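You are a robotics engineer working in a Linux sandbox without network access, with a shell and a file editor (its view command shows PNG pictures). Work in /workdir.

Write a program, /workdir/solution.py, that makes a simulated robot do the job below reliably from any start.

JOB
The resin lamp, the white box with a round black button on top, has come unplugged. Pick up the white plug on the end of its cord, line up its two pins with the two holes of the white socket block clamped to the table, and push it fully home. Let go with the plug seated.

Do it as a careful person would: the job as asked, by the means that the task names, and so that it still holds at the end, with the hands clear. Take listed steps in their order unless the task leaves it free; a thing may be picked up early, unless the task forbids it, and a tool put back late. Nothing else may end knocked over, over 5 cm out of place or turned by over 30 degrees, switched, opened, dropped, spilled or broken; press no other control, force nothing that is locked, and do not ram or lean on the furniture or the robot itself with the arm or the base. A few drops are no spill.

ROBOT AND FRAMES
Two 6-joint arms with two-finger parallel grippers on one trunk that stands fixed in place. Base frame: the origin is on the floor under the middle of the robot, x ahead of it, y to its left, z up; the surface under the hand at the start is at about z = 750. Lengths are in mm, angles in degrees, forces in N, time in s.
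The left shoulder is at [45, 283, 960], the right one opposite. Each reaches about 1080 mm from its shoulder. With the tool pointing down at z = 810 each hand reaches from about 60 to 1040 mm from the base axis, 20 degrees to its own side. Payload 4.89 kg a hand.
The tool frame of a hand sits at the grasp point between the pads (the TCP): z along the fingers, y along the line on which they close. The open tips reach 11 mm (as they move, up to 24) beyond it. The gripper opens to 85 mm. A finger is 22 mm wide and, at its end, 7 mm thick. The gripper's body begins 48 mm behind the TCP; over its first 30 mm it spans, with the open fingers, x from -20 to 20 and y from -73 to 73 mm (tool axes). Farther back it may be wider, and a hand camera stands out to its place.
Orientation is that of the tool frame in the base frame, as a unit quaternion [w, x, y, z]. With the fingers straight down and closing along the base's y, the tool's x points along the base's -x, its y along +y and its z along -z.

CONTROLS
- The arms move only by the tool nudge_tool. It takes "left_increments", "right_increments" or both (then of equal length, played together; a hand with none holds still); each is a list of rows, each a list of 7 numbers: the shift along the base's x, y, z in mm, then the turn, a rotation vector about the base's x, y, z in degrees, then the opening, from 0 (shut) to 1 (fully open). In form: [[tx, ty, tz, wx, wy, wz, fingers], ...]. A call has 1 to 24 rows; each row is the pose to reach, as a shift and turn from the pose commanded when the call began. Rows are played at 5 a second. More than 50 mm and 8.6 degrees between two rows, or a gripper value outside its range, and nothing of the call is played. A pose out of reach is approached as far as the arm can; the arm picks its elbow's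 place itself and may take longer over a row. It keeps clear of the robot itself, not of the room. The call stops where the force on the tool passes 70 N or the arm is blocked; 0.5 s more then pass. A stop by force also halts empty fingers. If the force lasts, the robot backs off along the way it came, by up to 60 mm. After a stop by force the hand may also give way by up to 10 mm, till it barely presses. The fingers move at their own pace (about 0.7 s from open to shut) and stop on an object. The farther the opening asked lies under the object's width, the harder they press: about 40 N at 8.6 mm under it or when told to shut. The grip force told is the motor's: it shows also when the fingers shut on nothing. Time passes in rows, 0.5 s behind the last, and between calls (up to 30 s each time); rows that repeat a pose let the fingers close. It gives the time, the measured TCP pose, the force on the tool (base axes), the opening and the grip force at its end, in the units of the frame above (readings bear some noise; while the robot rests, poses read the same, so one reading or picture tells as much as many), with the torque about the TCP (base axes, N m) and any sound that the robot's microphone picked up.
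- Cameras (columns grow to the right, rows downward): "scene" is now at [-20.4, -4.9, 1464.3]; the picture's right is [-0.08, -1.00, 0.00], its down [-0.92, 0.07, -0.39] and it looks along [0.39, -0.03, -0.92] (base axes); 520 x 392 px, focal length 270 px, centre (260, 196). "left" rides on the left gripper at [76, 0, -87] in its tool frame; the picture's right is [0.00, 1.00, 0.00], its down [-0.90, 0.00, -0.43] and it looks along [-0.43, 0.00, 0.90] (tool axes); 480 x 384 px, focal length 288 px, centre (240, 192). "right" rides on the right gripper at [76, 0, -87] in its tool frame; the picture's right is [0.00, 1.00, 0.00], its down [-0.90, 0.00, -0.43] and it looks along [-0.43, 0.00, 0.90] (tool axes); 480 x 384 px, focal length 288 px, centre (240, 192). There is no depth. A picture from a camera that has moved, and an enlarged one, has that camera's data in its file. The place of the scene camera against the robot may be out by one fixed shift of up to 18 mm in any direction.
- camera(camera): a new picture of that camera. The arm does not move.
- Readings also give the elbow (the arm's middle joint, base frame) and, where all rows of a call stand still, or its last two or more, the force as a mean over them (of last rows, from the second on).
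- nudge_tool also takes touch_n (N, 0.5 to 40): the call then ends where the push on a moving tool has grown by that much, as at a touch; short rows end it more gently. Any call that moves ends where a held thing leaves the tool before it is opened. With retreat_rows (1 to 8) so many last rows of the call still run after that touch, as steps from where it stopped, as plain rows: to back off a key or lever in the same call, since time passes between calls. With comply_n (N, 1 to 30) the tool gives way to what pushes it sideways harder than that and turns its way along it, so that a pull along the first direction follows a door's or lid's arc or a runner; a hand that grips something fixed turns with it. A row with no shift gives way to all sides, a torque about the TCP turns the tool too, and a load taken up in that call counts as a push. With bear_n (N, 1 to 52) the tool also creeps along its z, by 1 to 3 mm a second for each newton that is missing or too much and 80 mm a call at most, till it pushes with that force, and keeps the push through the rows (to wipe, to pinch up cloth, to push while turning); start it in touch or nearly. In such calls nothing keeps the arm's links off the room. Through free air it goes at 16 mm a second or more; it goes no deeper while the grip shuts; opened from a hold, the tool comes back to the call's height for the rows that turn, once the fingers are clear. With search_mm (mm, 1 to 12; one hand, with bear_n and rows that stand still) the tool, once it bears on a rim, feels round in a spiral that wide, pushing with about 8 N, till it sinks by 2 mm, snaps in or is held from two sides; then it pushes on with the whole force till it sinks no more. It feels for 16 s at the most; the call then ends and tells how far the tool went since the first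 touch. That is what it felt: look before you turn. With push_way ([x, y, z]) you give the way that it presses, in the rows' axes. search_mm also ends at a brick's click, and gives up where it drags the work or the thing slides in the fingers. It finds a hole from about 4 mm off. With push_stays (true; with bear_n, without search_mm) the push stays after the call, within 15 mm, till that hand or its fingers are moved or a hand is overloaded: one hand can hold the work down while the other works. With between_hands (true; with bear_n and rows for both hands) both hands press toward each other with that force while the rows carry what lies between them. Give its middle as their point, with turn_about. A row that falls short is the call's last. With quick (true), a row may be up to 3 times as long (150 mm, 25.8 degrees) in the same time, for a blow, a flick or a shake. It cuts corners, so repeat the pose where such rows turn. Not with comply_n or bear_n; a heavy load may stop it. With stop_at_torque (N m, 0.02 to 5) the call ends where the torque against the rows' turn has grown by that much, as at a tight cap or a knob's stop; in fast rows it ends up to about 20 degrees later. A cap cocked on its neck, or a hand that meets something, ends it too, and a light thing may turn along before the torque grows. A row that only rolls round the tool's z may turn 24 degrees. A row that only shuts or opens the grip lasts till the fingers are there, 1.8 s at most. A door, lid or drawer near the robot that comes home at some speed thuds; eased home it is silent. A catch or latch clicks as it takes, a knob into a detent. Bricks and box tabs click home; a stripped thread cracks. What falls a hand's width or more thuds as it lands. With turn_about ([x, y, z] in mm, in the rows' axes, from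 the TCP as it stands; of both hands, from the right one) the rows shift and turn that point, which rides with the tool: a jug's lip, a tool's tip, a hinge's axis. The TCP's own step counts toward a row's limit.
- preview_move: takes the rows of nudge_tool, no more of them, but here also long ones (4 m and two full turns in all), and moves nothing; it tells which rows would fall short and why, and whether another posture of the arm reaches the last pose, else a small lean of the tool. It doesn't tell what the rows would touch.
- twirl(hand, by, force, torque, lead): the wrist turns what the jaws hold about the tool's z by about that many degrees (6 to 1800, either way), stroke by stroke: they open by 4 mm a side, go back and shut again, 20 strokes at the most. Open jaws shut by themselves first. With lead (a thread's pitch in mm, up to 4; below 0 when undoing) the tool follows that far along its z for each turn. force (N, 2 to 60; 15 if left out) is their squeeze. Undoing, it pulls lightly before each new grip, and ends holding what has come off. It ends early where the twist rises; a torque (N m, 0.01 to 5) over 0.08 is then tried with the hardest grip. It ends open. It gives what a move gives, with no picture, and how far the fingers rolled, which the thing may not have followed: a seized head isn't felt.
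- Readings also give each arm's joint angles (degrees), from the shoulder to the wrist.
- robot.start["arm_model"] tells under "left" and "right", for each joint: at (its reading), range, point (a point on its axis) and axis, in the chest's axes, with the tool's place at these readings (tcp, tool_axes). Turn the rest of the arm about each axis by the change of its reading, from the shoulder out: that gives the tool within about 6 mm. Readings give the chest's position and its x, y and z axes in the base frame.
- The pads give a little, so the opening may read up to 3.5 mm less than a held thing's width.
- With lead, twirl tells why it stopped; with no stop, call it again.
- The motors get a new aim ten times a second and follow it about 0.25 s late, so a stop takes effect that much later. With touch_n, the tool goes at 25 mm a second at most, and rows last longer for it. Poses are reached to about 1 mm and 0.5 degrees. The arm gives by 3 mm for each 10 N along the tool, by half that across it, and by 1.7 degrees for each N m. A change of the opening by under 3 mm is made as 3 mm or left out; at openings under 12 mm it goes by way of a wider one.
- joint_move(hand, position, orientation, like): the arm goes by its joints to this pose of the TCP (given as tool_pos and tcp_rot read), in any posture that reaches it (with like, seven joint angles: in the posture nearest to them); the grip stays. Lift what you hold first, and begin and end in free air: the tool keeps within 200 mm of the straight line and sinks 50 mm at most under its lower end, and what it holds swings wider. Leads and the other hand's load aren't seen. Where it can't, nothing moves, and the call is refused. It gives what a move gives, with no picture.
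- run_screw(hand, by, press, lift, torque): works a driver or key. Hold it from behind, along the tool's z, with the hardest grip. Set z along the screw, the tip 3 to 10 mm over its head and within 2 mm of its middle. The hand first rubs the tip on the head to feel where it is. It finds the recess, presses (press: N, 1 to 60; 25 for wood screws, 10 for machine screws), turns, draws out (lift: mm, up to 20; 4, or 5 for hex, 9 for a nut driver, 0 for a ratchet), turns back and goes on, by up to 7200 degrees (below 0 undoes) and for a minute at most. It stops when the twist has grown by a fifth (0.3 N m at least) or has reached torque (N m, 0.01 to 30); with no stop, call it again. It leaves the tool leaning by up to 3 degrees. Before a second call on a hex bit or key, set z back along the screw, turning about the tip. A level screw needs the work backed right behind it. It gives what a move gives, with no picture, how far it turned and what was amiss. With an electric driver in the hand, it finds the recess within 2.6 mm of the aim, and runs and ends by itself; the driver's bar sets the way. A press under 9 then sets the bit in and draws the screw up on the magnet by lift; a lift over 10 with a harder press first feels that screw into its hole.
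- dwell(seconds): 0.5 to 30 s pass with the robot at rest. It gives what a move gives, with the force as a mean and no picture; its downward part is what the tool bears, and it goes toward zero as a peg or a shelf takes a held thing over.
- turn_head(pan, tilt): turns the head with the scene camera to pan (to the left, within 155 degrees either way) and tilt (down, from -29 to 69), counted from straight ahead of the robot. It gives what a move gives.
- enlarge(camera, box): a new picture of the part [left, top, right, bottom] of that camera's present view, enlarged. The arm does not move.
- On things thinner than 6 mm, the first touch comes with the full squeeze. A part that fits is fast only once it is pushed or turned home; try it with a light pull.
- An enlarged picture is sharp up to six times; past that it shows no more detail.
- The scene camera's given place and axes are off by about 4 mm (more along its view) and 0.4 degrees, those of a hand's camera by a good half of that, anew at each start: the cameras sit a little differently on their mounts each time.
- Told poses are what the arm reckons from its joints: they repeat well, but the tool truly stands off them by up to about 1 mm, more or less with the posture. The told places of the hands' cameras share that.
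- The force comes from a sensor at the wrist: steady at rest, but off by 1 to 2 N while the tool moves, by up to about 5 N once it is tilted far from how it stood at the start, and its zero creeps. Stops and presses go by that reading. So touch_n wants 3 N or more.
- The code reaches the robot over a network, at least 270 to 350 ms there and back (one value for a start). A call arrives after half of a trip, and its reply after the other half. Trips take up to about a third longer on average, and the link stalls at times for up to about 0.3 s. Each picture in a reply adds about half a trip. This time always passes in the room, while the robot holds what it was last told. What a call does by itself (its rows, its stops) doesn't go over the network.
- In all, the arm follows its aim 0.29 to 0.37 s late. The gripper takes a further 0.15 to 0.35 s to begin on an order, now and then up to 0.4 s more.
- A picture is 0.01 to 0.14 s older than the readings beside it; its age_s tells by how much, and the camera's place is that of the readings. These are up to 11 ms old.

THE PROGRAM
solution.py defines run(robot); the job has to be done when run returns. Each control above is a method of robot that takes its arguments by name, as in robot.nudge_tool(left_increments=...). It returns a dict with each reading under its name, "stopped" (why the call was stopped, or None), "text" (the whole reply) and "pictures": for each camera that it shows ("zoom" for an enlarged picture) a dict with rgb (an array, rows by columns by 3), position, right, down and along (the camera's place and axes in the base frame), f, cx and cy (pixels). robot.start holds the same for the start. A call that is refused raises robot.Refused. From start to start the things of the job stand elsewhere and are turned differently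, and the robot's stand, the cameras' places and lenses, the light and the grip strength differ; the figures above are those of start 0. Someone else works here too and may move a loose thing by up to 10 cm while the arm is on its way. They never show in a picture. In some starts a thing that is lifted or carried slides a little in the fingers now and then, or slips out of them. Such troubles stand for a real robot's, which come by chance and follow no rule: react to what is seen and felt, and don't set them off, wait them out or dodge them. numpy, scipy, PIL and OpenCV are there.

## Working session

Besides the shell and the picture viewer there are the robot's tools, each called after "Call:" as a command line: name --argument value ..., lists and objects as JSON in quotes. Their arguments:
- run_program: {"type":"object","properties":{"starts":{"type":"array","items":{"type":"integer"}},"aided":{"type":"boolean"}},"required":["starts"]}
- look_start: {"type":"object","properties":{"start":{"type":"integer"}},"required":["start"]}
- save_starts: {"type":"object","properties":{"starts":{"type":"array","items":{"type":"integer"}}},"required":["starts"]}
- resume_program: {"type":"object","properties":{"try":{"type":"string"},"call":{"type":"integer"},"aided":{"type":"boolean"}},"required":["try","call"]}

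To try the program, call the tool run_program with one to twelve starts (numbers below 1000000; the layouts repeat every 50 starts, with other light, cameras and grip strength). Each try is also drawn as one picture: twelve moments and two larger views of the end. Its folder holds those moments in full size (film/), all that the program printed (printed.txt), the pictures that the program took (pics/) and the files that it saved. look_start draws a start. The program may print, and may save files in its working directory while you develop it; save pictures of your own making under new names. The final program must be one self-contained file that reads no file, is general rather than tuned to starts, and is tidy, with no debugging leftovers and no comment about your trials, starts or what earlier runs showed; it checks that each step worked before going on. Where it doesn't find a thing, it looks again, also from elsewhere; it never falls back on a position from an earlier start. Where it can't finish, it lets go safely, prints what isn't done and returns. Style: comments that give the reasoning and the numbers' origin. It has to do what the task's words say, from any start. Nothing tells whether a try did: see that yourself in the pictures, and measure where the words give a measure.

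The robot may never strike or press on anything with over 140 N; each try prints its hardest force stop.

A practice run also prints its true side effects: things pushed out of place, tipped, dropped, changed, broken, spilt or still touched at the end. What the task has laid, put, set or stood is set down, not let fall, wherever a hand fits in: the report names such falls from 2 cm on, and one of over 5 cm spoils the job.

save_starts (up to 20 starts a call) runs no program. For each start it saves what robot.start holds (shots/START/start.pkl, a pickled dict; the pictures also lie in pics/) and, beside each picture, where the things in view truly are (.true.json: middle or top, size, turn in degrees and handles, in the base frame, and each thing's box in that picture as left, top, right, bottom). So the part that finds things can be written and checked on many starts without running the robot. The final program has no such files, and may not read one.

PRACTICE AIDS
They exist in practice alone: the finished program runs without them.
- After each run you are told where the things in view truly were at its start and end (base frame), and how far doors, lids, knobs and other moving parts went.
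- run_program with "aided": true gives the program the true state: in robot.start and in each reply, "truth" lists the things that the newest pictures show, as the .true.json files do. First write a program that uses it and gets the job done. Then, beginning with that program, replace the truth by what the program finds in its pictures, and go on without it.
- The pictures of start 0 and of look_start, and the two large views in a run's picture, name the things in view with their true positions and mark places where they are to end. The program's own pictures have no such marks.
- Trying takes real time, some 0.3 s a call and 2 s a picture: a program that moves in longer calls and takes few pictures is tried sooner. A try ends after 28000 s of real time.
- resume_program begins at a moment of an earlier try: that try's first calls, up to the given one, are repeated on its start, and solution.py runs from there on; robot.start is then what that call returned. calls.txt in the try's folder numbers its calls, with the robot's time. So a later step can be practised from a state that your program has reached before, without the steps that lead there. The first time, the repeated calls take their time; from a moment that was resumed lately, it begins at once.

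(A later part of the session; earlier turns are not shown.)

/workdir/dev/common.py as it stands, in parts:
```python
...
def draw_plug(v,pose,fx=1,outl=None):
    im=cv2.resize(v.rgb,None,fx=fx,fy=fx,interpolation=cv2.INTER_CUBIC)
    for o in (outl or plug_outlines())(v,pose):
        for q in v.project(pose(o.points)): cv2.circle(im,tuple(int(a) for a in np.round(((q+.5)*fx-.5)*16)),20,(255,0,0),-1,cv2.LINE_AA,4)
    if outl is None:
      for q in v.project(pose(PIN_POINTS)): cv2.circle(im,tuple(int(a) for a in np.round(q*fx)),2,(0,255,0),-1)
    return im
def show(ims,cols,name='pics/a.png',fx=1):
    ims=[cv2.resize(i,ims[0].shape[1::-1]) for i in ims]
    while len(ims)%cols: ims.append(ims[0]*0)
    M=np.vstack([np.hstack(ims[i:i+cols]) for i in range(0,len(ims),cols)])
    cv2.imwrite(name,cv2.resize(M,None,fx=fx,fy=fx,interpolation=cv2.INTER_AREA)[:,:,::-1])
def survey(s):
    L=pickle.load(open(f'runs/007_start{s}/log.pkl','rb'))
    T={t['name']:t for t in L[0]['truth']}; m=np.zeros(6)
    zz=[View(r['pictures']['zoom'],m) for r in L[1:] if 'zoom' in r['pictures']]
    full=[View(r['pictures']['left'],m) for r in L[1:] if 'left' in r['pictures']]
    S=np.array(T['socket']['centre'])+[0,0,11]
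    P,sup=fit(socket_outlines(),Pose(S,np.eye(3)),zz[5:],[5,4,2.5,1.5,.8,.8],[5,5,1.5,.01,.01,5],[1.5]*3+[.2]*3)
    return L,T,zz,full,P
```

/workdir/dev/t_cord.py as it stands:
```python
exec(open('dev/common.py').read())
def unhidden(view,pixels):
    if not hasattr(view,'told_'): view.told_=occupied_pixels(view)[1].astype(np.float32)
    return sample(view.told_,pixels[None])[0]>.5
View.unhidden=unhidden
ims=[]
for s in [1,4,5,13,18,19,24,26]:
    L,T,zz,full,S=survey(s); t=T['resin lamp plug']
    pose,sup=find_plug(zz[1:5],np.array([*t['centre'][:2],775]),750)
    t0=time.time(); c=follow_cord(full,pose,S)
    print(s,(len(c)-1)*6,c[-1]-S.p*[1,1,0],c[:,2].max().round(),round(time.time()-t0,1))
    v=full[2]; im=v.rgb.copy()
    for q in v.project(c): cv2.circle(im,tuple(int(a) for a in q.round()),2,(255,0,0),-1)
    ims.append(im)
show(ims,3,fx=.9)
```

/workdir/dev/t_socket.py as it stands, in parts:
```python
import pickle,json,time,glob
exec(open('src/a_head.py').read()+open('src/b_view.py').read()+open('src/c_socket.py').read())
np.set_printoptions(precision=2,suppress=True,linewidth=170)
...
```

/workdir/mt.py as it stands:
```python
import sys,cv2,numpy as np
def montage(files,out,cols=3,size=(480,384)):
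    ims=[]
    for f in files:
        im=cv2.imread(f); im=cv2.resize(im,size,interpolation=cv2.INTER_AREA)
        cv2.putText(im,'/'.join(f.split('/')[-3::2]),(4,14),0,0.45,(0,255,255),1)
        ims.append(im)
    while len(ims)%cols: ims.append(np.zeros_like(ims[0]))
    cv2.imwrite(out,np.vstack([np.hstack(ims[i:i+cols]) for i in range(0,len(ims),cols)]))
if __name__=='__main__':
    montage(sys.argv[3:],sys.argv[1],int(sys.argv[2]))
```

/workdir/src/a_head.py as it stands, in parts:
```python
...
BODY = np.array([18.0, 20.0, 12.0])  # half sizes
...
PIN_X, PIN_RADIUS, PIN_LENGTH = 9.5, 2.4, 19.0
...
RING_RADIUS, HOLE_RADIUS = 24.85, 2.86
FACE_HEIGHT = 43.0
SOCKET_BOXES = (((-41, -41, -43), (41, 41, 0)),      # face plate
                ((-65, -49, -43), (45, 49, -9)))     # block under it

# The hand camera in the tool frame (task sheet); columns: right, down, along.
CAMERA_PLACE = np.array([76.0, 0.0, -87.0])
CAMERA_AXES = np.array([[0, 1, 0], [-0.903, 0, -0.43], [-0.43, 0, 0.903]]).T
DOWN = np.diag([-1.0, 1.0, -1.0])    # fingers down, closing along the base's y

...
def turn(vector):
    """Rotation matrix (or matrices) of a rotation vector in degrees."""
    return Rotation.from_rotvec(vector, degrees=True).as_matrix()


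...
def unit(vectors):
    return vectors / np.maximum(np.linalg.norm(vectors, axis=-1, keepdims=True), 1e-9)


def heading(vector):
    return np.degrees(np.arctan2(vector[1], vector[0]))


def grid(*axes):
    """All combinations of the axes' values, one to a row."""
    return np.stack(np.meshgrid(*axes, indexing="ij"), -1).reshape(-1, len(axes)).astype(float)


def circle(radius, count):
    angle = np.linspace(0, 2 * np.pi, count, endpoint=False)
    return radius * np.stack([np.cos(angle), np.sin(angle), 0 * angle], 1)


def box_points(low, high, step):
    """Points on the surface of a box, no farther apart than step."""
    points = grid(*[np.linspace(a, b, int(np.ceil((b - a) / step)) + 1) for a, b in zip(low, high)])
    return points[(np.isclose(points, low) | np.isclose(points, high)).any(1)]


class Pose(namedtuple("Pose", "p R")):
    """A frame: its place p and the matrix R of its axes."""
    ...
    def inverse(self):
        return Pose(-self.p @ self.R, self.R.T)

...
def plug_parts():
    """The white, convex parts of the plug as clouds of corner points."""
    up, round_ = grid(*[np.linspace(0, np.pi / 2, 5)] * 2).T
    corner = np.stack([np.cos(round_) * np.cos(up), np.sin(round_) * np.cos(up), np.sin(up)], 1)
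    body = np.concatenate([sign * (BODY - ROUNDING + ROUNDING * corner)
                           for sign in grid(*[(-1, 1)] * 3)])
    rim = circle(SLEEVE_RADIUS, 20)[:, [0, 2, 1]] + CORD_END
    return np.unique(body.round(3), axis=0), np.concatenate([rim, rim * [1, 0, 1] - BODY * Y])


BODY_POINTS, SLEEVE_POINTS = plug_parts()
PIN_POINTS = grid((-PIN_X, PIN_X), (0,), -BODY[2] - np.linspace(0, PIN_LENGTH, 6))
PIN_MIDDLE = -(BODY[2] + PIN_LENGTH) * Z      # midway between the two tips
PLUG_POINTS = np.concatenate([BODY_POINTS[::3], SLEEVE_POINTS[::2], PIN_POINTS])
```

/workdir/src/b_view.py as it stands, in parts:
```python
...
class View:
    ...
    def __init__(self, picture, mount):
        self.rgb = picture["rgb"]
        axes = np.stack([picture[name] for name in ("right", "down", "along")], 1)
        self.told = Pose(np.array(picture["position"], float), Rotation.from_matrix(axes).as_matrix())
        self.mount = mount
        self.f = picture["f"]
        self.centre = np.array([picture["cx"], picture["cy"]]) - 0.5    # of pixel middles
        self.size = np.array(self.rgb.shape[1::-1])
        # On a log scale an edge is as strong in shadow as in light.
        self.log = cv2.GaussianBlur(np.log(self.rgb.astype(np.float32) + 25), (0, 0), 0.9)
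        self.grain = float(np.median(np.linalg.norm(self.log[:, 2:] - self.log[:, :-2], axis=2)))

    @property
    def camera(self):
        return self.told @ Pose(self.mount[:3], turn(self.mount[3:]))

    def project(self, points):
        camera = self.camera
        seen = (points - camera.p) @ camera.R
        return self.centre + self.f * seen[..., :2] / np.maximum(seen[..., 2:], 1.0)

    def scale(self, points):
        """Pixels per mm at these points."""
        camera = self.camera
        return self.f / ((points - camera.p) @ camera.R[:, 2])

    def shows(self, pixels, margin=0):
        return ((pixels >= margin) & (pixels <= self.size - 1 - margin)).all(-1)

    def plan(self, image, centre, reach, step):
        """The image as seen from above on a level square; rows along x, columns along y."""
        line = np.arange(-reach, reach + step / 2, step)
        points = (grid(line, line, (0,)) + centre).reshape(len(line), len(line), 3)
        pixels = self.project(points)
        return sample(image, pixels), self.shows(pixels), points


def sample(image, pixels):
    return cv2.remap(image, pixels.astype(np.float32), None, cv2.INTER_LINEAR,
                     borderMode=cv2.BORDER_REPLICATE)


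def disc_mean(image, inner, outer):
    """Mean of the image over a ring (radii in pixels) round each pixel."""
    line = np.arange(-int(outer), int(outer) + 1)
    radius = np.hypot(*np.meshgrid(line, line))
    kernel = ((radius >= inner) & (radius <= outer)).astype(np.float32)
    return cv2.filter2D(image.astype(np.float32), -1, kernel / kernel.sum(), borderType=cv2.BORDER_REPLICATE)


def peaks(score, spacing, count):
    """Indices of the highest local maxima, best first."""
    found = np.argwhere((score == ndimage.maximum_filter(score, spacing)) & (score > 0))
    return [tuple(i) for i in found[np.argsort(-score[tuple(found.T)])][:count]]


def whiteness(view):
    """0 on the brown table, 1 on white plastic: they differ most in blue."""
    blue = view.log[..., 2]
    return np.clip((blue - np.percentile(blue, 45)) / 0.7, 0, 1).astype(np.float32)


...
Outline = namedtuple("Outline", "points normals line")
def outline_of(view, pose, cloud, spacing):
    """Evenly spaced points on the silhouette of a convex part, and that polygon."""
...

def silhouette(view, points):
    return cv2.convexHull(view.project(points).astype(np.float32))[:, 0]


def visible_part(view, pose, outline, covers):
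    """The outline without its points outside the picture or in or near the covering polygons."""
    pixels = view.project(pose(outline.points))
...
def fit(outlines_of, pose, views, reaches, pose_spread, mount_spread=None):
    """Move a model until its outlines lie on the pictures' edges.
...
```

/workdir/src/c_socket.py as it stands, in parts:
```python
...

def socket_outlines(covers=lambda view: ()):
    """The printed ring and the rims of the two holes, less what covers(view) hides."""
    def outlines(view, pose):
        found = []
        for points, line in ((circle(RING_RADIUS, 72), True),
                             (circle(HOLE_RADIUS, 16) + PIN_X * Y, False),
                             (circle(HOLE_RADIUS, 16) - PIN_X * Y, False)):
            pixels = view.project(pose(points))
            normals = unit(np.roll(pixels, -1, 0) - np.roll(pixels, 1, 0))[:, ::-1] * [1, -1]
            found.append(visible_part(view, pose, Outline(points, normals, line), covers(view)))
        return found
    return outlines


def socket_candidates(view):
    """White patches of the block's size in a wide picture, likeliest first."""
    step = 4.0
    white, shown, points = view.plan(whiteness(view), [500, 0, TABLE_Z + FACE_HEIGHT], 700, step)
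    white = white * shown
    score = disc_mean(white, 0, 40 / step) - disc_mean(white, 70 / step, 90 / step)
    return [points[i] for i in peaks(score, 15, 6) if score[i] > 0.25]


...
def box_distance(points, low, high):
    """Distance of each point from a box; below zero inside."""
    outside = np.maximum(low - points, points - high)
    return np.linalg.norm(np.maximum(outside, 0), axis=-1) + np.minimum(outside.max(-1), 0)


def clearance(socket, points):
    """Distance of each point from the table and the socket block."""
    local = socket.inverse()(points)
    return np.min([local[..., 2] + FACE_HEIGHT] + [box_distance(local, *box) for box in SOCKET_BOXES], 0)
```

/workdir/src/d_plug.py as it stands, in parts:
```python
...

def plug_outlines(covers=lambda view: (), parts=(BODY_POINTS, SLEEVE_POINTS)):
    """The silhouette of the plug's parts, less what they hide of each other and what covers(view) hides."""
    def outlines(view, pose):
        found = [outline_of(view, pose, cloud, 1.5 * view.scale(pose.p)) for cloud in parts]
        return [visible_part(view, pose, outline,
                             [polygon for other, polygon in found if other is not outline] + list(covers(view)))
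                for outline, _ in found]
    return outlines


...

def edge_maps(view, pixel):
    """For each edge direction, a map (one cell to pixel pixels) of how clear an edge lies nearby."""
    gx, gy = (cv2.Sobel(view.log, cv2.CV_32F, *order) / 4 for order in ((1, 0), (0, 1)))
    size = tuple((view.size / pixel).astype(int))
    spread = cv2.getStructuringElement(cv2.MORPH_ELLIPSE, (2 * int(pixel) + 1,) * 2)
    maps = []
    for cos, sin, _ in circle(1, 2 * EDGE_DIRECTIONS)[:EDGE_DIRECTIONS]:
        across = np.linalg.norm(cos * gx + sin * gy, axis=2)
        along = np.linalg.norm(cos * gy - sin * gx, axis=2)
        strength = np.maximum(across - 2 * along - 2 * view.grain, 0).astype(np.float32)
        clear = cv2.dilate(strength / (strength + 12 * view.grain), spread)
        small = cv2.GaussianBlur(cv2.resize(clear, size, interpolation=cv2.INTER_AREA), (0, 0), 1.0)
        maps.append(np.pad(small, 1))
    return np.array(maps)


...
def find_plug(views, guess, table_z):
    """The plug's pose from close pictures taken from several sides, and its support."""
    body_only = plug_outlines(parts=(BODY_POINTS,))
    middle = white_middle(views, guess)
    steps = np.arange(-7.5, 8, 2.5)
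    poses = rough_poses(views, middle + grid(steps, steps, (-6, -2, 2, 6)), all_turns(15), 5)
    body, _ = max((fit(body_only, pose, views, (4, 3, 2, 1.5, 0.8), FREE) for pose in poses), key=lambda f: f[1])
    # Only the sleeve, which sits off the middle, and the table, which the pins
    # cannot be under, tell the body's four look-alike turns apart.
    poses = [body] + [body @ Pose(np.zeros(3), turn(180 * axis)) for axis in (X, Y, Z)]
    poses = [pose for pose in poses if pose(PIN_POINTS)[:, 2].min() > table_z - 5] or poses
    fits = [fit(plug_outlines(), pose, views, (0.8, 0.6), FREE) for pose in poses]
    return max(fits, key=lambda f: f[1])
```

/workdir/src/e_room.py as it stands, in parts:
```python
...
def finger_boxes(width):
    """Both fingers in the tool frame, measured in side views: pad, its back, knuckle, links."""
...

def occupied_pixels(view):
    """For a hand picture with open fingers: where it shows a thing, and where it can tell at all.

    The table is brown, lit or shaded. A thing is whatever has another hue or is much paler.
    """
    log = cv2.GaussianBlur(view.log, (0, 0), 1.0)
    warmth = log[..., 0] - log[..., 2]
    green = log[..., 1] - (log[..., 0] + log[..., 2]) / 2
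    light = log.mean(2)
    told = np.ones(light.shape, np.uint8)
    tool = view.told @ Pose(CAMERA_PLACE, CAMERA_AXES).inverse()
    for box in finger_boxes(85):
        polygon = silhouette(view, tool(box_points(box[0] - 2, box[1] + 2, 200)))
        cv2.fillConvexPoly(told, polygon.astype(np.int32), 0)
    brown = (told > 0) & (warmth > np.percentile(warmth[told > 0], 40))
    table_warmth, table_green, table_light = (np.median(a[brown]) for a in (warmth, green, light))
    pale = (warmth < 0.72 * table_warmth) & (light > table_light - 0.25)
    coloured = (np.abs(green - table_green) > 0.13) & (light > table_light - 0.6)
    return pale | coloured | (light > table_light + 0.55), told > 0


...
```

View /workdir/pics/a.png

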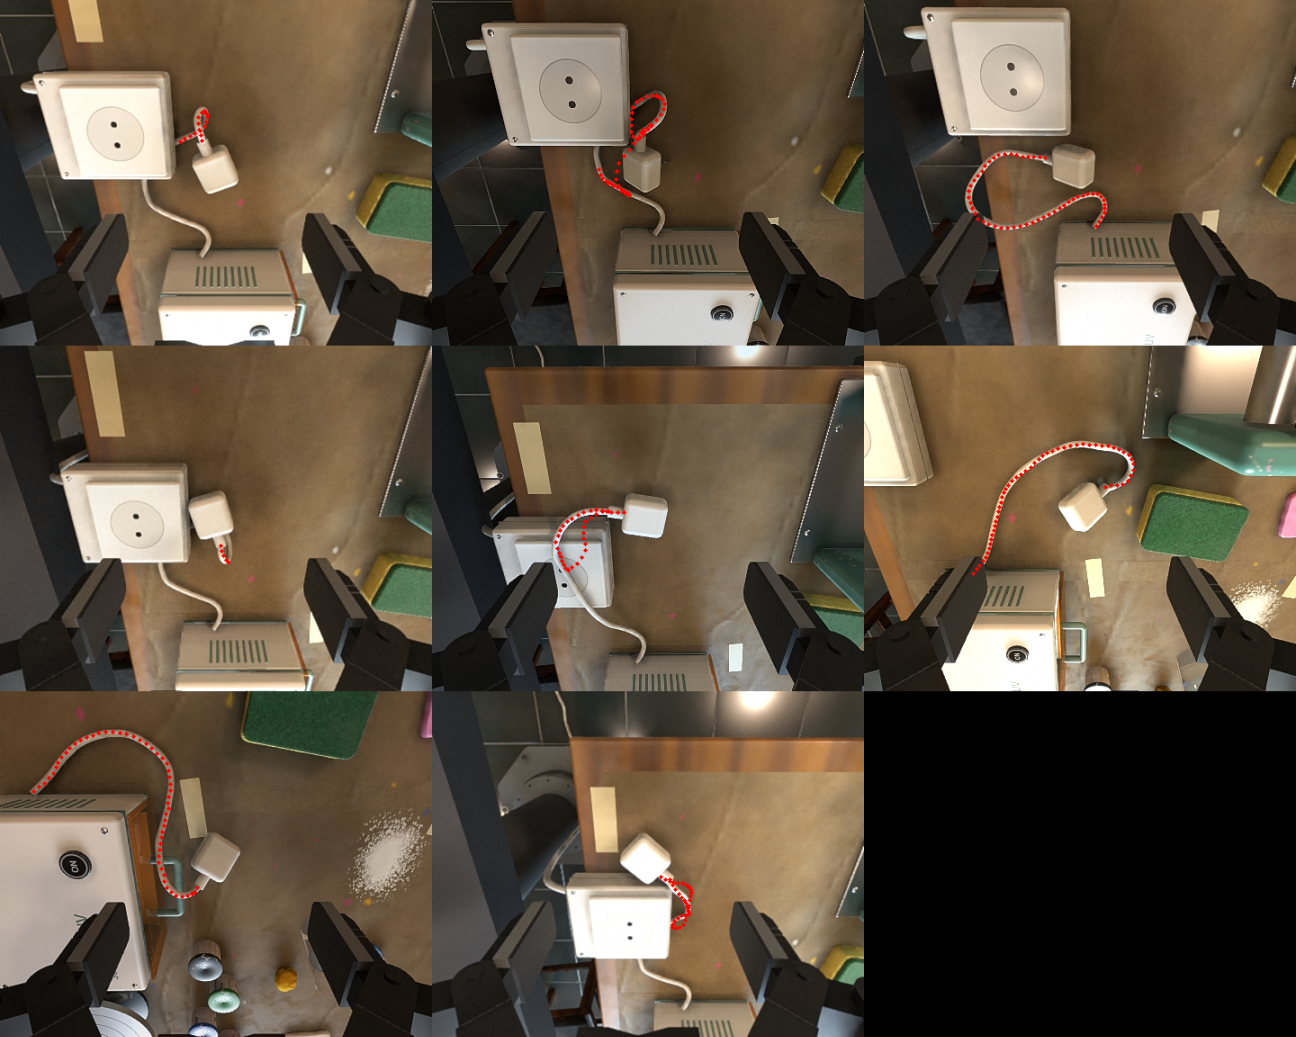

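```bash
cd /workdir && cat > src/d_z_cord.py <<'EOF'


# ---------------------------------------------------------------- the cord

CORD_RADIUS = 3.5
CORD_STEP = 6.0


def cord_likeness(views, socket, points, ways):
    """From 0 to 1: how well the views show a white line through each point along its way."""
    likeness, looks = [], 0
    for view in views:
        pixels = view.project(points)
        across = unit(view.project(points + ways) - pixels)[:, ::-1] * [1, -1] * view.scale(points)[:, None]
        offsets = CORD_RADIUS * np.array([-1.7, -0.5, 0, 0.5, 1.7])
        blue = sample(view.log, pixels[:, None] + offsets[:, None] * across[:, None])[..., 2]
        sight = unit(view.camera.p - points)
        shown = (view.shows(pixels, 6) & view.unhidden(pixels)
                 & (clearance(socket, points + np.array([12, 24, 36])[:, None, None] * sight).min(0) > 0))
        likeness.append(shown * np.clip((blue[:, 1:4].mean(1) - blue[:, ::4].max(1)) / 0.25, 0, 1))
        looks = looks + shown
    # The best view is left out: alone it would agree with every point on its ray.
    return (np.sum(likeness, 0) - np.max(likeness, 0)) / np.maximum(looks - 1, 2)


def cord_runs_under_block(views, socket):
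    """Whether a cord lying on the table heads straight into one of the block's walls."""
    low, high = np.array(SOCKET_BOXES[1], float)
    feet = box_points(low, np.append(high[:2], 0), 1.0)
    feet = feet[(feet[:, 2] == low[2]) & (np.abs(box_distance(feet + Z, low, high)) < 0.1)] + CORD_RADIUS * Z
    outward = unit(1.0 * (feet == high) - (feet == low))
    best = 0
    for slant in (-45, -30, -15, 0, 15, 30, 45):
        ways = outward @ turn(slant * Z).T
        likeness = [cord_likeness(views, socket, socket(feet + out * ways), ways @ socket.R.T) for out in (9, 13, 17, 21)]
        l=np.mean(likeness, 0)
        if l.max()>best: best,at = l.max(),feet[l.argmax()]
    return best,at


def follow_cord(views, socket, plug):
    """Points along the cord from the plug on, as far as it shows (a beam search in space)."""
    bends = np.concatenate([np.zeros((1, 3)), circle(0.2, 6), circle(0.45, 10)])
    paths, ways, scores = plug(CORD_END)[None, None], -plug.R[None, :, 1], np.zeros(1)
    best, best_score = paths[0], 0.0
    for _ in range(60):
        side = unit(np.cross(ways, Z + 0.01 * X))
        ways = unit(ways[:, None] + bends[:, :1] * side[:, None]
                    + bends[:, 1:2] * np.cross(ways, side)[:, None]).reshape(-1, 3)
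        paths = np.repeat(paths, len(bends), 0)
        ends = paths[:, -1] + CORD_STEP * ways
        # A step pays if a quarter of the views agree; bends and climbs cost a little.
        scores = ((scores[:, None] - (bends ** 2).sum(1)).ravel() - 0.5 * ways[:, 2] ** 2
                  + cord_likeness(views, socket, ends, ways) - 0.25)
        scores[(clearance(socket, ends) < 0) | (ends[:, 2] > socket.p[2] + 40)] = -np.inf
        # The search must not turn round and run back along the same stretch.
        scores[(np.linalg.norm((paths[:, :-4] - ends[:, None])[..., :2], axis=2) < 10).any(1)] = -np.inf
        order = np.argsort(-scores)
        _, first = np.unique((ends[order] / 2.5).round(), axis=0, return_index=True)
        keep = order[np.sort(first)[:120]]
        paths, ways, scores = np.concatenate([paths, ends[:, None]], 1)[keep], ways[keep], scores[keep]
        if scores[0] > best_score:
            best, best_score = paths[0], scores[0]
        elif scores[0] < best_score - 3:
            break
    return best
EOF
sed -i 's/follow_cord(full,pose,S)/follow_cord(full,S,pose); print(cord_runs_under_block(full,S))/' dev/t_cord.py; python dev/t_cord.py
```

```text
(np.float64(0.9449405431747436), array([  8. , -49. , -39.5]))
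1 24 [ 73.33  15.17 786.75] 787.0 0.4
(np.float64(0.9602375030517578), array([  8. , -49. , -39.5]))
4 96 [ 49.18 -15.92 759.21] 800.0 0.6
(np.float64(0.45994488398234046), array([-65. ,  33. , -39.5]))
5 306 [  73.69 -161.92  764.52] 808.0 1.2
(np.float64(0.9278706709543864), array([  9. , -49. , -39.5]))
13 24 [ 87.07 -49.03 781.54] 786.0 0.4
(np.float64(0.31916006406148273), array([-65. ,  33. , -39.5]))
18 306 [  73.14 -162.09  768.95] 803.0 1.2
(np.float64(0.375), array([-65. ,  33. , -39.5]))
19 306 [  73.46 -158.58  765.87] 766.0 1.3
(np.float64(0.34149622917175293), array([-65. ,  33. , -39.5]))
24 72 [ 165.5  -279.71  789.93] 795.0 0.6
(np.float64(0.8875), array([ 45. , -20. , -39.5]))
26 102 [ 47.54 -18.6  751.08] 784.0 0.6
```

```bash
cd /workdir && python - <<'EOF'
s=open('src/d_z_cord.py').read()
s=s.replace("blue = sample(view.log, pixels[:, None] + offsets[:, None] * across[:, None])[..., 2]","white = sample(view.log, pixels[:, None] + offsets[:, None] * across[:, None]).min(2)")
s=s.replace("(blue[:, 1:4].mean(1) - blue[:, ::4].max(1))","(white[:, 1:4].mean(1) - white[:, ::4].max(1))")
s=s.replace("circle(0.2, 6), circle(0.45, 10)])","circle(0.25, 6), circle(0.55, 12)])")
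s=s.replace("(scores[:, None] - (bends ** 2).sum(1)).ravel() - 0.5 *","(scores[:, None] - 0.7 * (bends ** 2).sum(1)).ravel() - 0.3 *")
open('src/d_z_cord.py','w').write(s)
EOF
python dev/t_cord.py
```

```text
(np.float64(0.9449405431747436), array([  8. , -49. , -39.5]))
1 30 [ 73.47  20.03 781.39] 786.0 0.5
(np.float64(0.9602375030517578), array([  8. , -49. , -39.5]))
4 96 [ 51.61 -14.83 757.16] 800.0 0.7
(np.float64(0.45994488398234046), array([-65. ,  33. , -39.5]))
5 306 [  72.34 -163.25  766.49] 811.0 1.5
(np.float64(0.9278706709543864), array([  9. , -49. , -39.5]))
13 24 [ 88.06 -48.52 783.54] 786.0 0.5
(np.float64(0.29598363240559894), array([-65. ,  33. , -39.5]))
18 306 [  73.29 -161.91  767.63] 804.0 1.4
(np.float64(0.375), array([-65. ,  33. , -39.5]))
19 312 [  71.13 -162.81  768.24] 768.0 1.4
(np.float64(0.34149622917175293), array([-65. ,  33. , -39.5]))
24 312 [  71.84 -160.8   767.56] 816.0 1.6
(np.float64(0.8875), array([ 45. , -20. , -39.5]))
26 108 [ 47.66 -18.32 752.11] 788.0 0.7
```

View /workdir/pics/a.png

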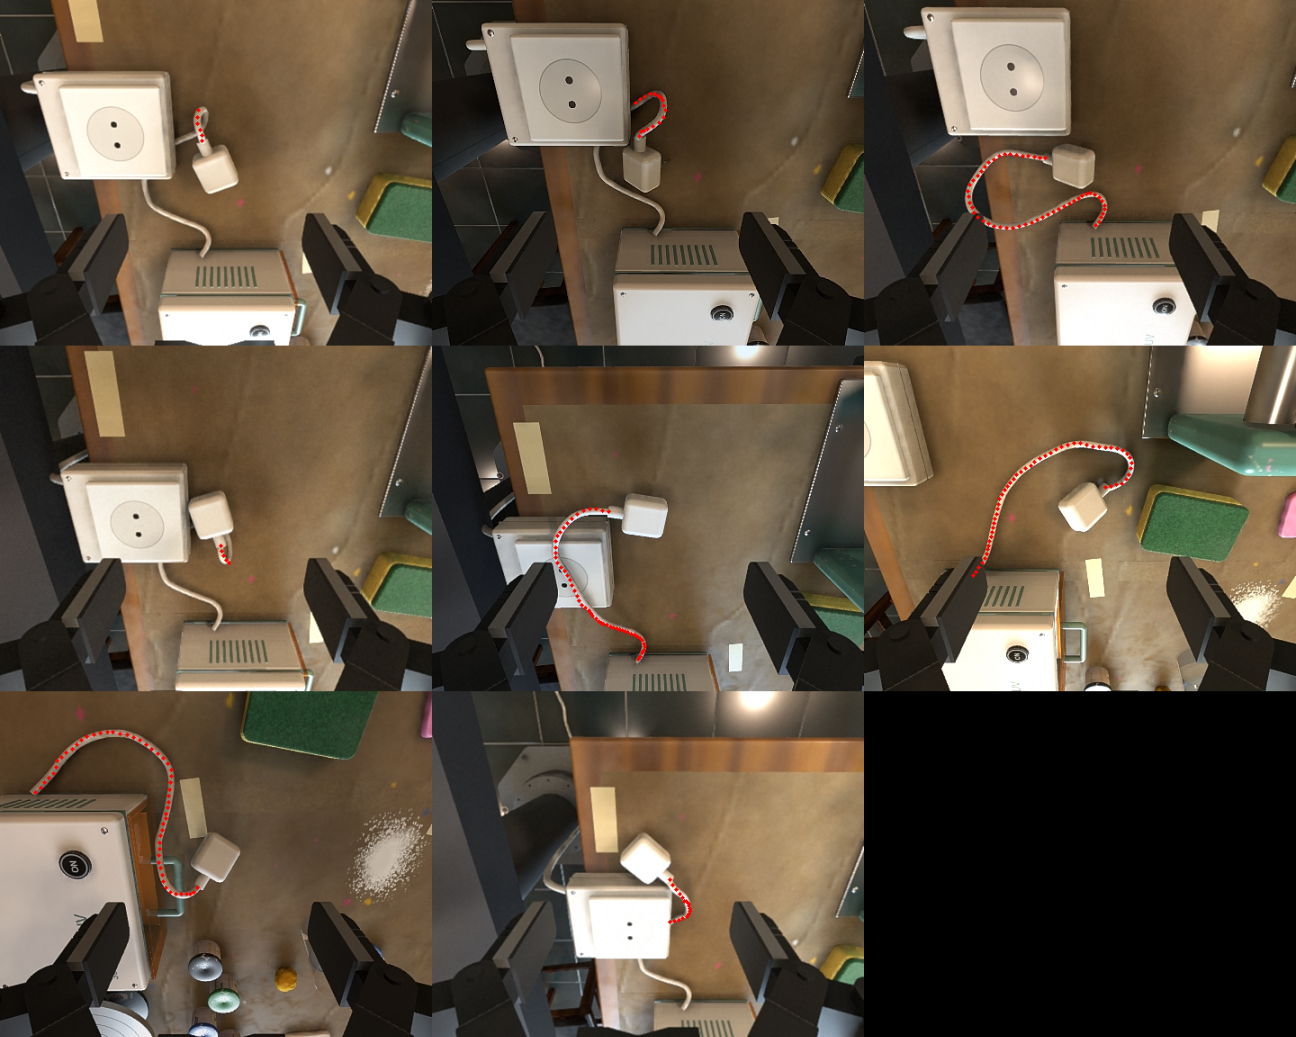

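```bash
cd /workdir
python mt.py pics/a.png 3 runs/008_start0/pics/{008_zoom,017_left,020_zoom,021_zoom,029_zoom,033_zoom}.png; cat runs/008_start0/solution.py | tail -42
```

```text
def look_pose(P,dirn,dist,right):
    """tool pose whose camera looks along dirn at P"""
    a=np.array(dirn,float);a/=np.linalg.norm(a); r=np.array(right,float); r-=a*(r@a); r/=np.linalg.norm(r); d=np.cross(a,r)
    C=np.array([[0,1,0],[-.903,0,-.43],[-.43,0,.903]]).T
    R=np.stack([r,d,a],1)@np.linalg.inv(C); R=Rot.from_matrix(R).as_matrix()
    return np.array(P)-a*dist-R@[76,0,-87],R
def run(robot):
    d=Dev(robot)
    t=d.T('resin lamp plug'); P=np.array(t['centre']); S=np.array(d.T('socket')['centre'])
    L=S+[0,0,25]
    p,Rr=look_pose(L,[0.0,1,-0.3],300,[-1,0,0])
    print(p,Rot.from_matrix(Rr).as_quat())
    d.go('right',[p[0],p[1]-50,1000],Rz(90)@DOWN)
    d.go('right',p,Rr)
    yaw=t['yaw']+90
    R=Rz(yaw)@DOWN
    d.go('left',[P[0],P[1],880],R,0.65)
    d.go('left',[P[0],P[1],795],step=20)
    d.go('left',g=0)
    d.zoom('left',P+[0,0,10],45)
    E0=P+R[:,0]*35; E0[2]=795
    E1=np.array([S[0]+70,S[1]-10,846])
    d.go('left',E1-R[:,0]*35+[0,0,-20],step=10)
    d.go('left',E1-R[:,0]*35,step=10)
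    for a in np.linspace(yaw,-180,5)[1:]:
        R=Rz(a)@DOWN
        d.go('left',E1-R[:,0]*35,R)
    d.cam('left');d.cam('right')
    d.go('left',[S[0],S[1],846],step=10,hold=2)
    print(d.T('resin lamp plug'))
    d.zoom('left',S+[0,0,45],45); d.zoom('right',L+[0,0,10],50)
    d.go('left',[S[0],S[1],830],step=2,touch_n=6)
    d.zoom('right',L,50); print(d.T('resin lamp plug'))
    d.go('left',hold=2,bear_n=30,search_mm=4)
    d.zoom('right',L,50); print(d.T('resin lamp plug'))
    d.go('left',hold=8,bear_n=40)
    d.zoom('right',L,50); print(d.T('resin lamp plug'))
    d.go('left',g=0.6)
    d.go('left',[S[0],S[1],900])
    d.zoom('right',L,50); print(d.T('resin lamp plug'))
    d.cam('right')
    d.save()
```

View /workdir/pics/a.png

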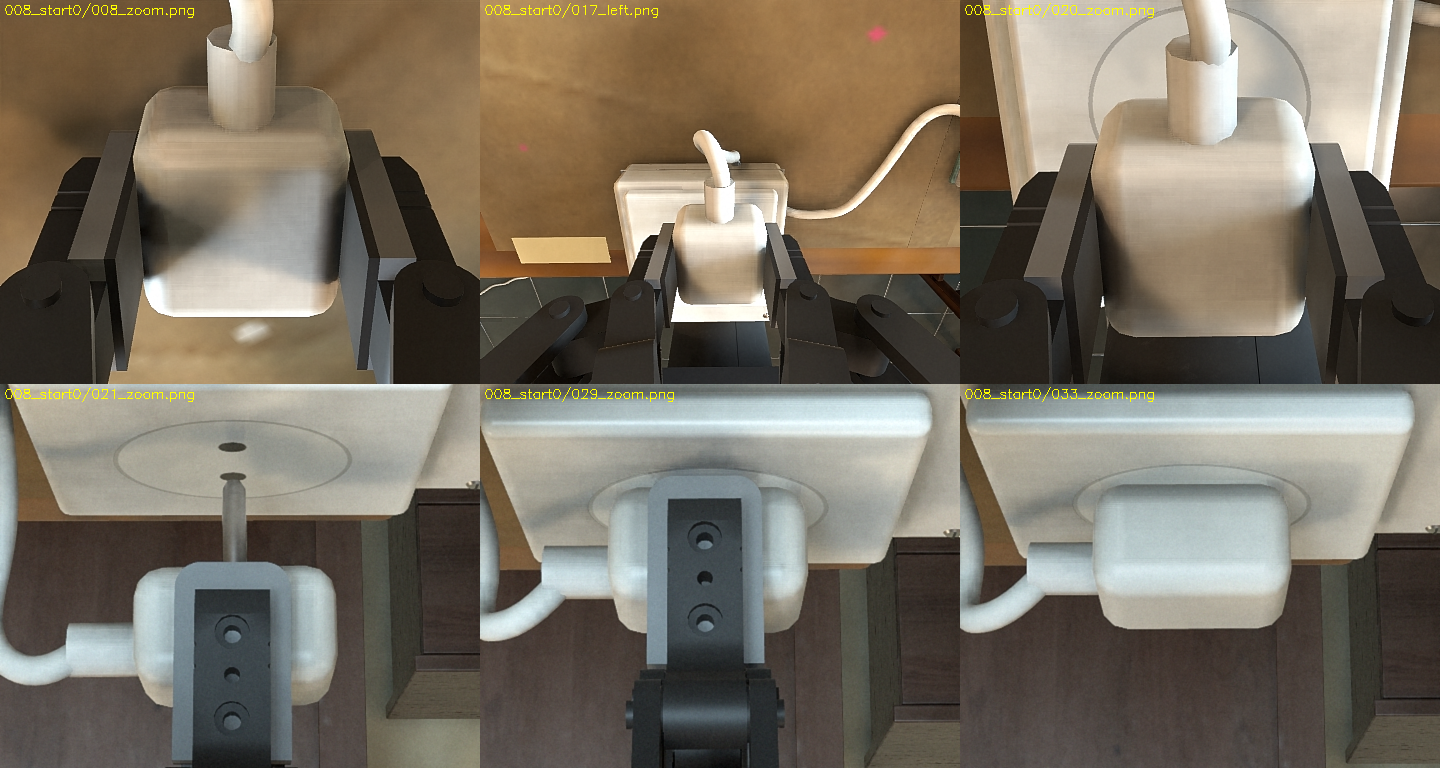

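```bash
cd /workdir && df -h . | tail -1 && mv src/d_z_cord.py src/e_cord.py && mv src/e_room.py src/f_room.py && python - <<'EOF'
import re
def sub(path,old,new,count=1):
    s=open(path).read(); assert old in s,(path,old); open(path,'w').write(s.replace(old,new,count))
# views know what the fingers hide
sub('src/b_view.py','''        self.grain = float(np.median(np.linalg.norm(self.log[:, 2:] - self.log[:, :-2], axis=2)))
''','''        self.grain = float(np.median(np.linalg.norm(self.log[:, 2:] - self.log[:, :-2], axis=2)))
        self.unhidden = np.ones(self.rgb.shape[:2], np.uint8)
''')
sub('src/b_view.py','''    def shows(self, pixels, margin=0):
        return ((pixels >= margin) & (pixels <= self.size - 1 - margin)).all(-1)
''','''    def hide(self, frame, boxes):
        """Disregard the pixels that these boxes, grown by 1.5 mm, cover."""
        for low, high in np.array(boxes, float):
            corners = self.project(frame(grid(*zip(low - 1.5, high + 1.5))))
            cv2.fillConvexPoly(self.unhidden, cv2.convexHull(corners.astype(np.int32)), 0)
        return self

    def shows(self, pixels, margin=0):
        inside = np.clip(pixels, margin, self.size - 1 - margin)
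        column, row = np.moveaxis(inside.astype(int), -1, 0)
        return (inside == pixels).all(-1) & (self.unhidden[row, column] > 0)
''')
sub('src/b_view.py','''def silhouette(view, points):
    return cv2.convexHull(view.project(points).astype(np.float32))[:, 0]


def visible_part(view, pose, outline, covers):
    """The outline without its points outside the picture or in or near the covering polygons."""''','''def visible_part(view, pose, outline, covers=()):
    """The outline without the points that the picture doesn't show or that lie in or near the covering polygons."""''')
s=open('src/c_socket.py').read()
a=s.index('def socket_outlines'); b=s.index('def socket_candidates')
s=s[:a]+'''def socket_outlines(view, pose):
    """The printed ring and the rims of the two holes."""
    found = []
    for points, line in ((circle(RING_RADIUS, 72), True),
                         (circle(HOLE_RADIUS, 16) + PIN_X * Y, False),
                         (circle(HOLE_RADIUS, 16) - PIN_X * Y, False)):
        pixels = view.project(pose(points))
        normals = unit(np.roll(pixels, -1, 0) - np.roll(pixels, 1, 0))[:, ::-1] * [1, -1]
        found.append(visible_part(view, pose, Outline(points, normals, line)))
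    return found


'''+s[b:]
open('src/c_socket.py','w').write(s)
s=open('src/d_plug.py').read()
a=s.index('def plug_outlines'); b=s.index('def edge_maps')
s=s[:a]+'''def plug_outlines(view, pose, parts=(BODY_POINTS, SLEEVE_POINTS)):
    """The silhouettes of the plug's parts, less where they overlap."""
    found = [outline_of(view, pose, cloud, 1.5 * view.scale(pose.p)) for cloud in parts]
    return [visible_part(view, pose, outline, [polygon for other, polygon in found if other is not outline])
            for outline, _ in found]


def body_outline(view, pose):
    return plug_outlines(view, pose, [BODY_POINTS])


def outlines_with_pins(view, pose):
    return plug_outlines(view, pose, [BODY_POINTS, SLEEVE_POINTS, *PINS])


def plug_candidates(view, socket):
    """White lumps of the plug's size in a wide picture from above, likeliest first."""
    step, reach = 3.0, 460.0         # the cord, about 300 mm long, starts 180 mm from the socket
    white, shown, points = view.hide(socket, SOCKET_BOXES).plan(whiteness(view), socket.p - 15 * Z, reach, step)
    white = white * shown
    # The darker half of the surroundings counts, since the lamp may be close by.
    radius = np.hypot(*np.mgrid[-12:13, -12:13]) * step
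    around = ndimage.percentile_filter(white, 55, footprint=np.abs(radius - 34) < step / 2)
    score = disc_mean(white, 0, 17 / step) - around - 0.5 * disc_mean(white, 28 / step, 40 / step)
    score[np.linalg.norm(points - socket.p, axis=2) > reach] = 0
    return [points[i] for i in peaks(score, 13, 8) if score[i] > 0.1]


'''+s[b:]
s=s.replace("    body_only = plug_outlines(parts=(BODY_POINTS,))\n","").replace("fit(body_only,","fit(body_outline,").replace("fit(plug_outlines(),","fit(plug_outlines,")
open('src/d_plug.py','w').write(s)
sub('src/a_head.py','''    """The white, convex parts of the plug as clouds of corner points."""''','''    """The convex parts of the plug (body, sleeve, two pins) as clouds of corner points."""''')
sub('src/a_head.py','''    return np.unique(body.round(3), axis=0), np.concatenate([rim, rim * [1, 0, 1] - BODY * Y])


BODY_POINTS, SLEEVE_POINTS = plug_parts()
PIN_POINTS = grid((-PIN_X, PIN_X), (0,), -BODY[2] - np.linspace(0, PIN_LENGTH, 6))
PIN_MIDDLE = -(BODY[2] + PIN_LENGTH) * Z      # midway between the two tips
PLUG_POINTS = np.concatenate([BODY_POINTS[::3], SLEEVE_POINTS[::2], PIN_POINTS])
''','''    pin = np.concatenate([circle(radius, 12) - (BODY[2] + length) * Z for radius, length in
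                          ((PIN_RADIUS, 0), (PIN_RADIUS, PIN_LENGTH - 2.5), (1.2, PIN_LENGTH))])
    return (np.unique(body.round(3), axis=0), np.concatenate([rim, rim * [1, 0, 1] - BODY * Y]),
            (pin - PIN_X * X, pin + PIN_X * X))


BODY_POINTS, SLEEVE_POINTS, PINS = plug_parts()
PIN_MIDDLE = -(BODY[2] + PIN_LENGTH) * Z      # midway between the two tips
PLUG_POINTS = np.concatenate([BODY_POINTS[::3], SLEEVE_POINTS[::2], *PINS])
''')
sub('src/d_plug.py','pose(PIN_POINTS)[:, 2]','pose(PLUG_POINTS)[:, 2]')
sub('src/a_head.py','''# The hand camera in the tool frame (task sheet); columns: right, down, along.
CAMERA_PLACE = np.array([76.0, 0.0, -87.0])
CAMERA_AXES = np.array([[0, 1, 0], [-0.903, 0, -0.43], [-0.43, 0, 0.903]]).T
''','')
sub('src/a_head.py','''def grid(*axes):''','''def wrap(angle):
    return (angle + 180) % 360 - 180


def grid(*axes):''')
s=open('src/e_cord.py').read()
a=s.index('def cord_runs_under_block'); b=s.index('def follow_cord')
s=s[:a]+s[b:]
s=s.replace('''        shown = (view.shows(pixels, 6) & view.unhidden(pixels)
                 & (clearance(socket, points + np.array([12, 24, 36])[:, None, None] * sight).min(0) > 0))''','''        shown = view.shows(pixels, 6) & (clearance(socket, points + grid((12, 24, 36))[:, None] * sight).min(0) > 0)''')
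s=s.replace('''    return best
''','''    # Where it dives under the block, the search may jump to the piece that comes out again.
    local = socket.inverse()(best)
    at_foot = (box_distance(local, *SOCKET_BOXES[1]) < 7) & (local[:, 2] < 12 - FACE_HEIGHT)
    return best[:np.argmax(at_foot) + 1] if at_foot.any() else best
''')
open('src/e_cord.py','w').write(s)
s=open('src/f_room.py').read()
a=s.index('def occupied_pixels')
s=s[:a]+'''def shows_thing(view):
    """Where a wide picture shows a thing, not the table.

    The table is brown, lit or shaded. A thing is whatever has another hue or is much paler.
    """
    log = cv2.GaussianBlur(view.log, (0, 0), 1.0)
    warmth = log[..., 0] - log[..., 2]
    green = log[..., 1] - (log[..., 0] + log[..., 2]) / 2
    light = log.mean(2)
    brown = (view.unhidden > 0) & (warmth > np.percentile(warmth[view.unhidden > 0], 50))
    table_warmth, table_green, table_light = (np.median(a[brown]) for a in (warmth, green, light))
    pale = (warmth < 0.72 * table_warmth) & (light > table_light - 0.25)
    coloured = (np.abs(green - table_green) > 0.13) & (light > table_light - 0.6)
    return (pale | coloured | (light > table_light + 0.55)).astype(np.float32)


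class Room:
    """A rough height map of what stands near the plug and the socket. It errs on the high side."""

    STEP = 4.0

    def __init__(self, views, socket, plug):
        """Carves the map from the pictures: space is free where the table shows behind it."""
        table_z = socket.p[2] - FACE_HEIGHT
        self.low = np.minimum(socket.p, plug.p)[:2] - 160
        axes = [np.arange(a, b + 160, self.STEP) for a, b in zip(self.low, np.maximum(socket.p, plug.p))]
        levels = table_z + np.arange(9, 150, 6.0)
        cells = grid(*axes, levels).reshape(len(axes[0]), -1, 3)
        things = looks = 0
        for view in views:
            pixels = view.project(cells)
            shown = view.shows(pixels)
            things, looks = things + shown * sample(shows_thing(view), pixels), looks + shown
        # One picture in four may be wrong: a shaded white side takes on the table's colour.
        # The plug and the block are known better than this, so they are cut out with the blur above them.
        solid = (looks >= 3) & (things >= 0.74 * looks)
        solid &= np.linalg.norm((cells - plug.p)[..., :2], axis=-1) > 32
        solid &= box_distance(socket.inverse()(cells) * [1, 1, 0] - 20 * Z, *SOCKET_BOXES[1]) > 8
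        # Only what is thicker than the cord and stands on the table counts.
        solid = ndimage.binary_opening(solid.reshape(len(axes[0]), len(axes[1]), -1), np.ones((3, 3, 1)))
        solid = ndimage.binary_propagation(solid & (levels == levels[0]), mask=solid)
        self.heights = np.max(np.where(solid, levels + 3, table_z), 2)

    def height(self, points):
        cells = ((points[..., :2] - self.low) / self.STEP).round().astype(int)
        return self.heights[tuple(np.clip(cells[..., k], 0, self.heights.shape[k] - 1) for k in (0, 1))]
'''
open('src/f_room.py','w').write(s)
s=open('dev/common.py').read()
s=s.replace("(outl or plug_outlines())","(outl or plug_outlines)").replace("fit(socket_outlines(),","fit(socket_outlines,").replace("PIN_POINTS","np.concatenate(PINS)[::6]")
s=s.replace("    S=np.array(T['socket']","    for v in full: v.hide(v.told@Pose(np.array([76,0,-85.5]),np.array([[0,1,0],[-.903,0,-.43],[-.43,0,.903]]).T).inverse(),finger_boxes(85))\n    S=np.array(T['socket']")
open('dev/common.py','w').write(s)
EOF
cat > dev/t_room.py <<'EOF'
exec(open('dev/common.py').read())
ims=[]
for s in [1,4,5,13,18,19,24,26]:
    L,T,zz,full,S=survey(s); t=T['resin lamp plug']
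    pose,sup=find_plug(zz[1:5],np.array([*t['centre'][:2],775]),750)
    t0=time.time(); room=Room(full,S,pose); c=follow_cord(full,S,pose); print(s,round(sup,2),len(c)*6,round(time.time()-t0,1))
    H=room.heights
    h=cv2.applyColorMap(np.clip((H-750)/150*255,0,255).astype(np.uint8),cv2.COLORMAP_JET)[:,:,::-1].copy()
    h=cv2.resize(h,None,fx=3,fy=3,interpolation=cv2.INTER_NEAREST); h=np.pad(h,((0,450),(0,450),(0,0)))[:430,:430].copy()
    for P in (pose(PLUG_POINTS),S(box_points(*SOCKET_BOXES[1],8)),S(box_points((30,-335,0),(170,-165,0.1),200))):
        c=((P[:,:2]-room.low)/4*3).round().astype(np.int32)[:,::-1].copy(); cv2.polylines(h,[cv2.convexHull(c)],True,(255,255,255))
    ims.append(h)
show(ims,4,fx=.75)
EOF
python dev/t_room.py
```

```text
/dev/vda        252G  1.7G   80G   2% /
1 0.95 36 0.5
4 0.95 102 0.6
5 0.93 318 1.4
13 0.95 30 0.4
18 0.98 312 1.3
19 0.97 318 1.2
24 0.95 318 1.3
26 0.94 114 0.5
```

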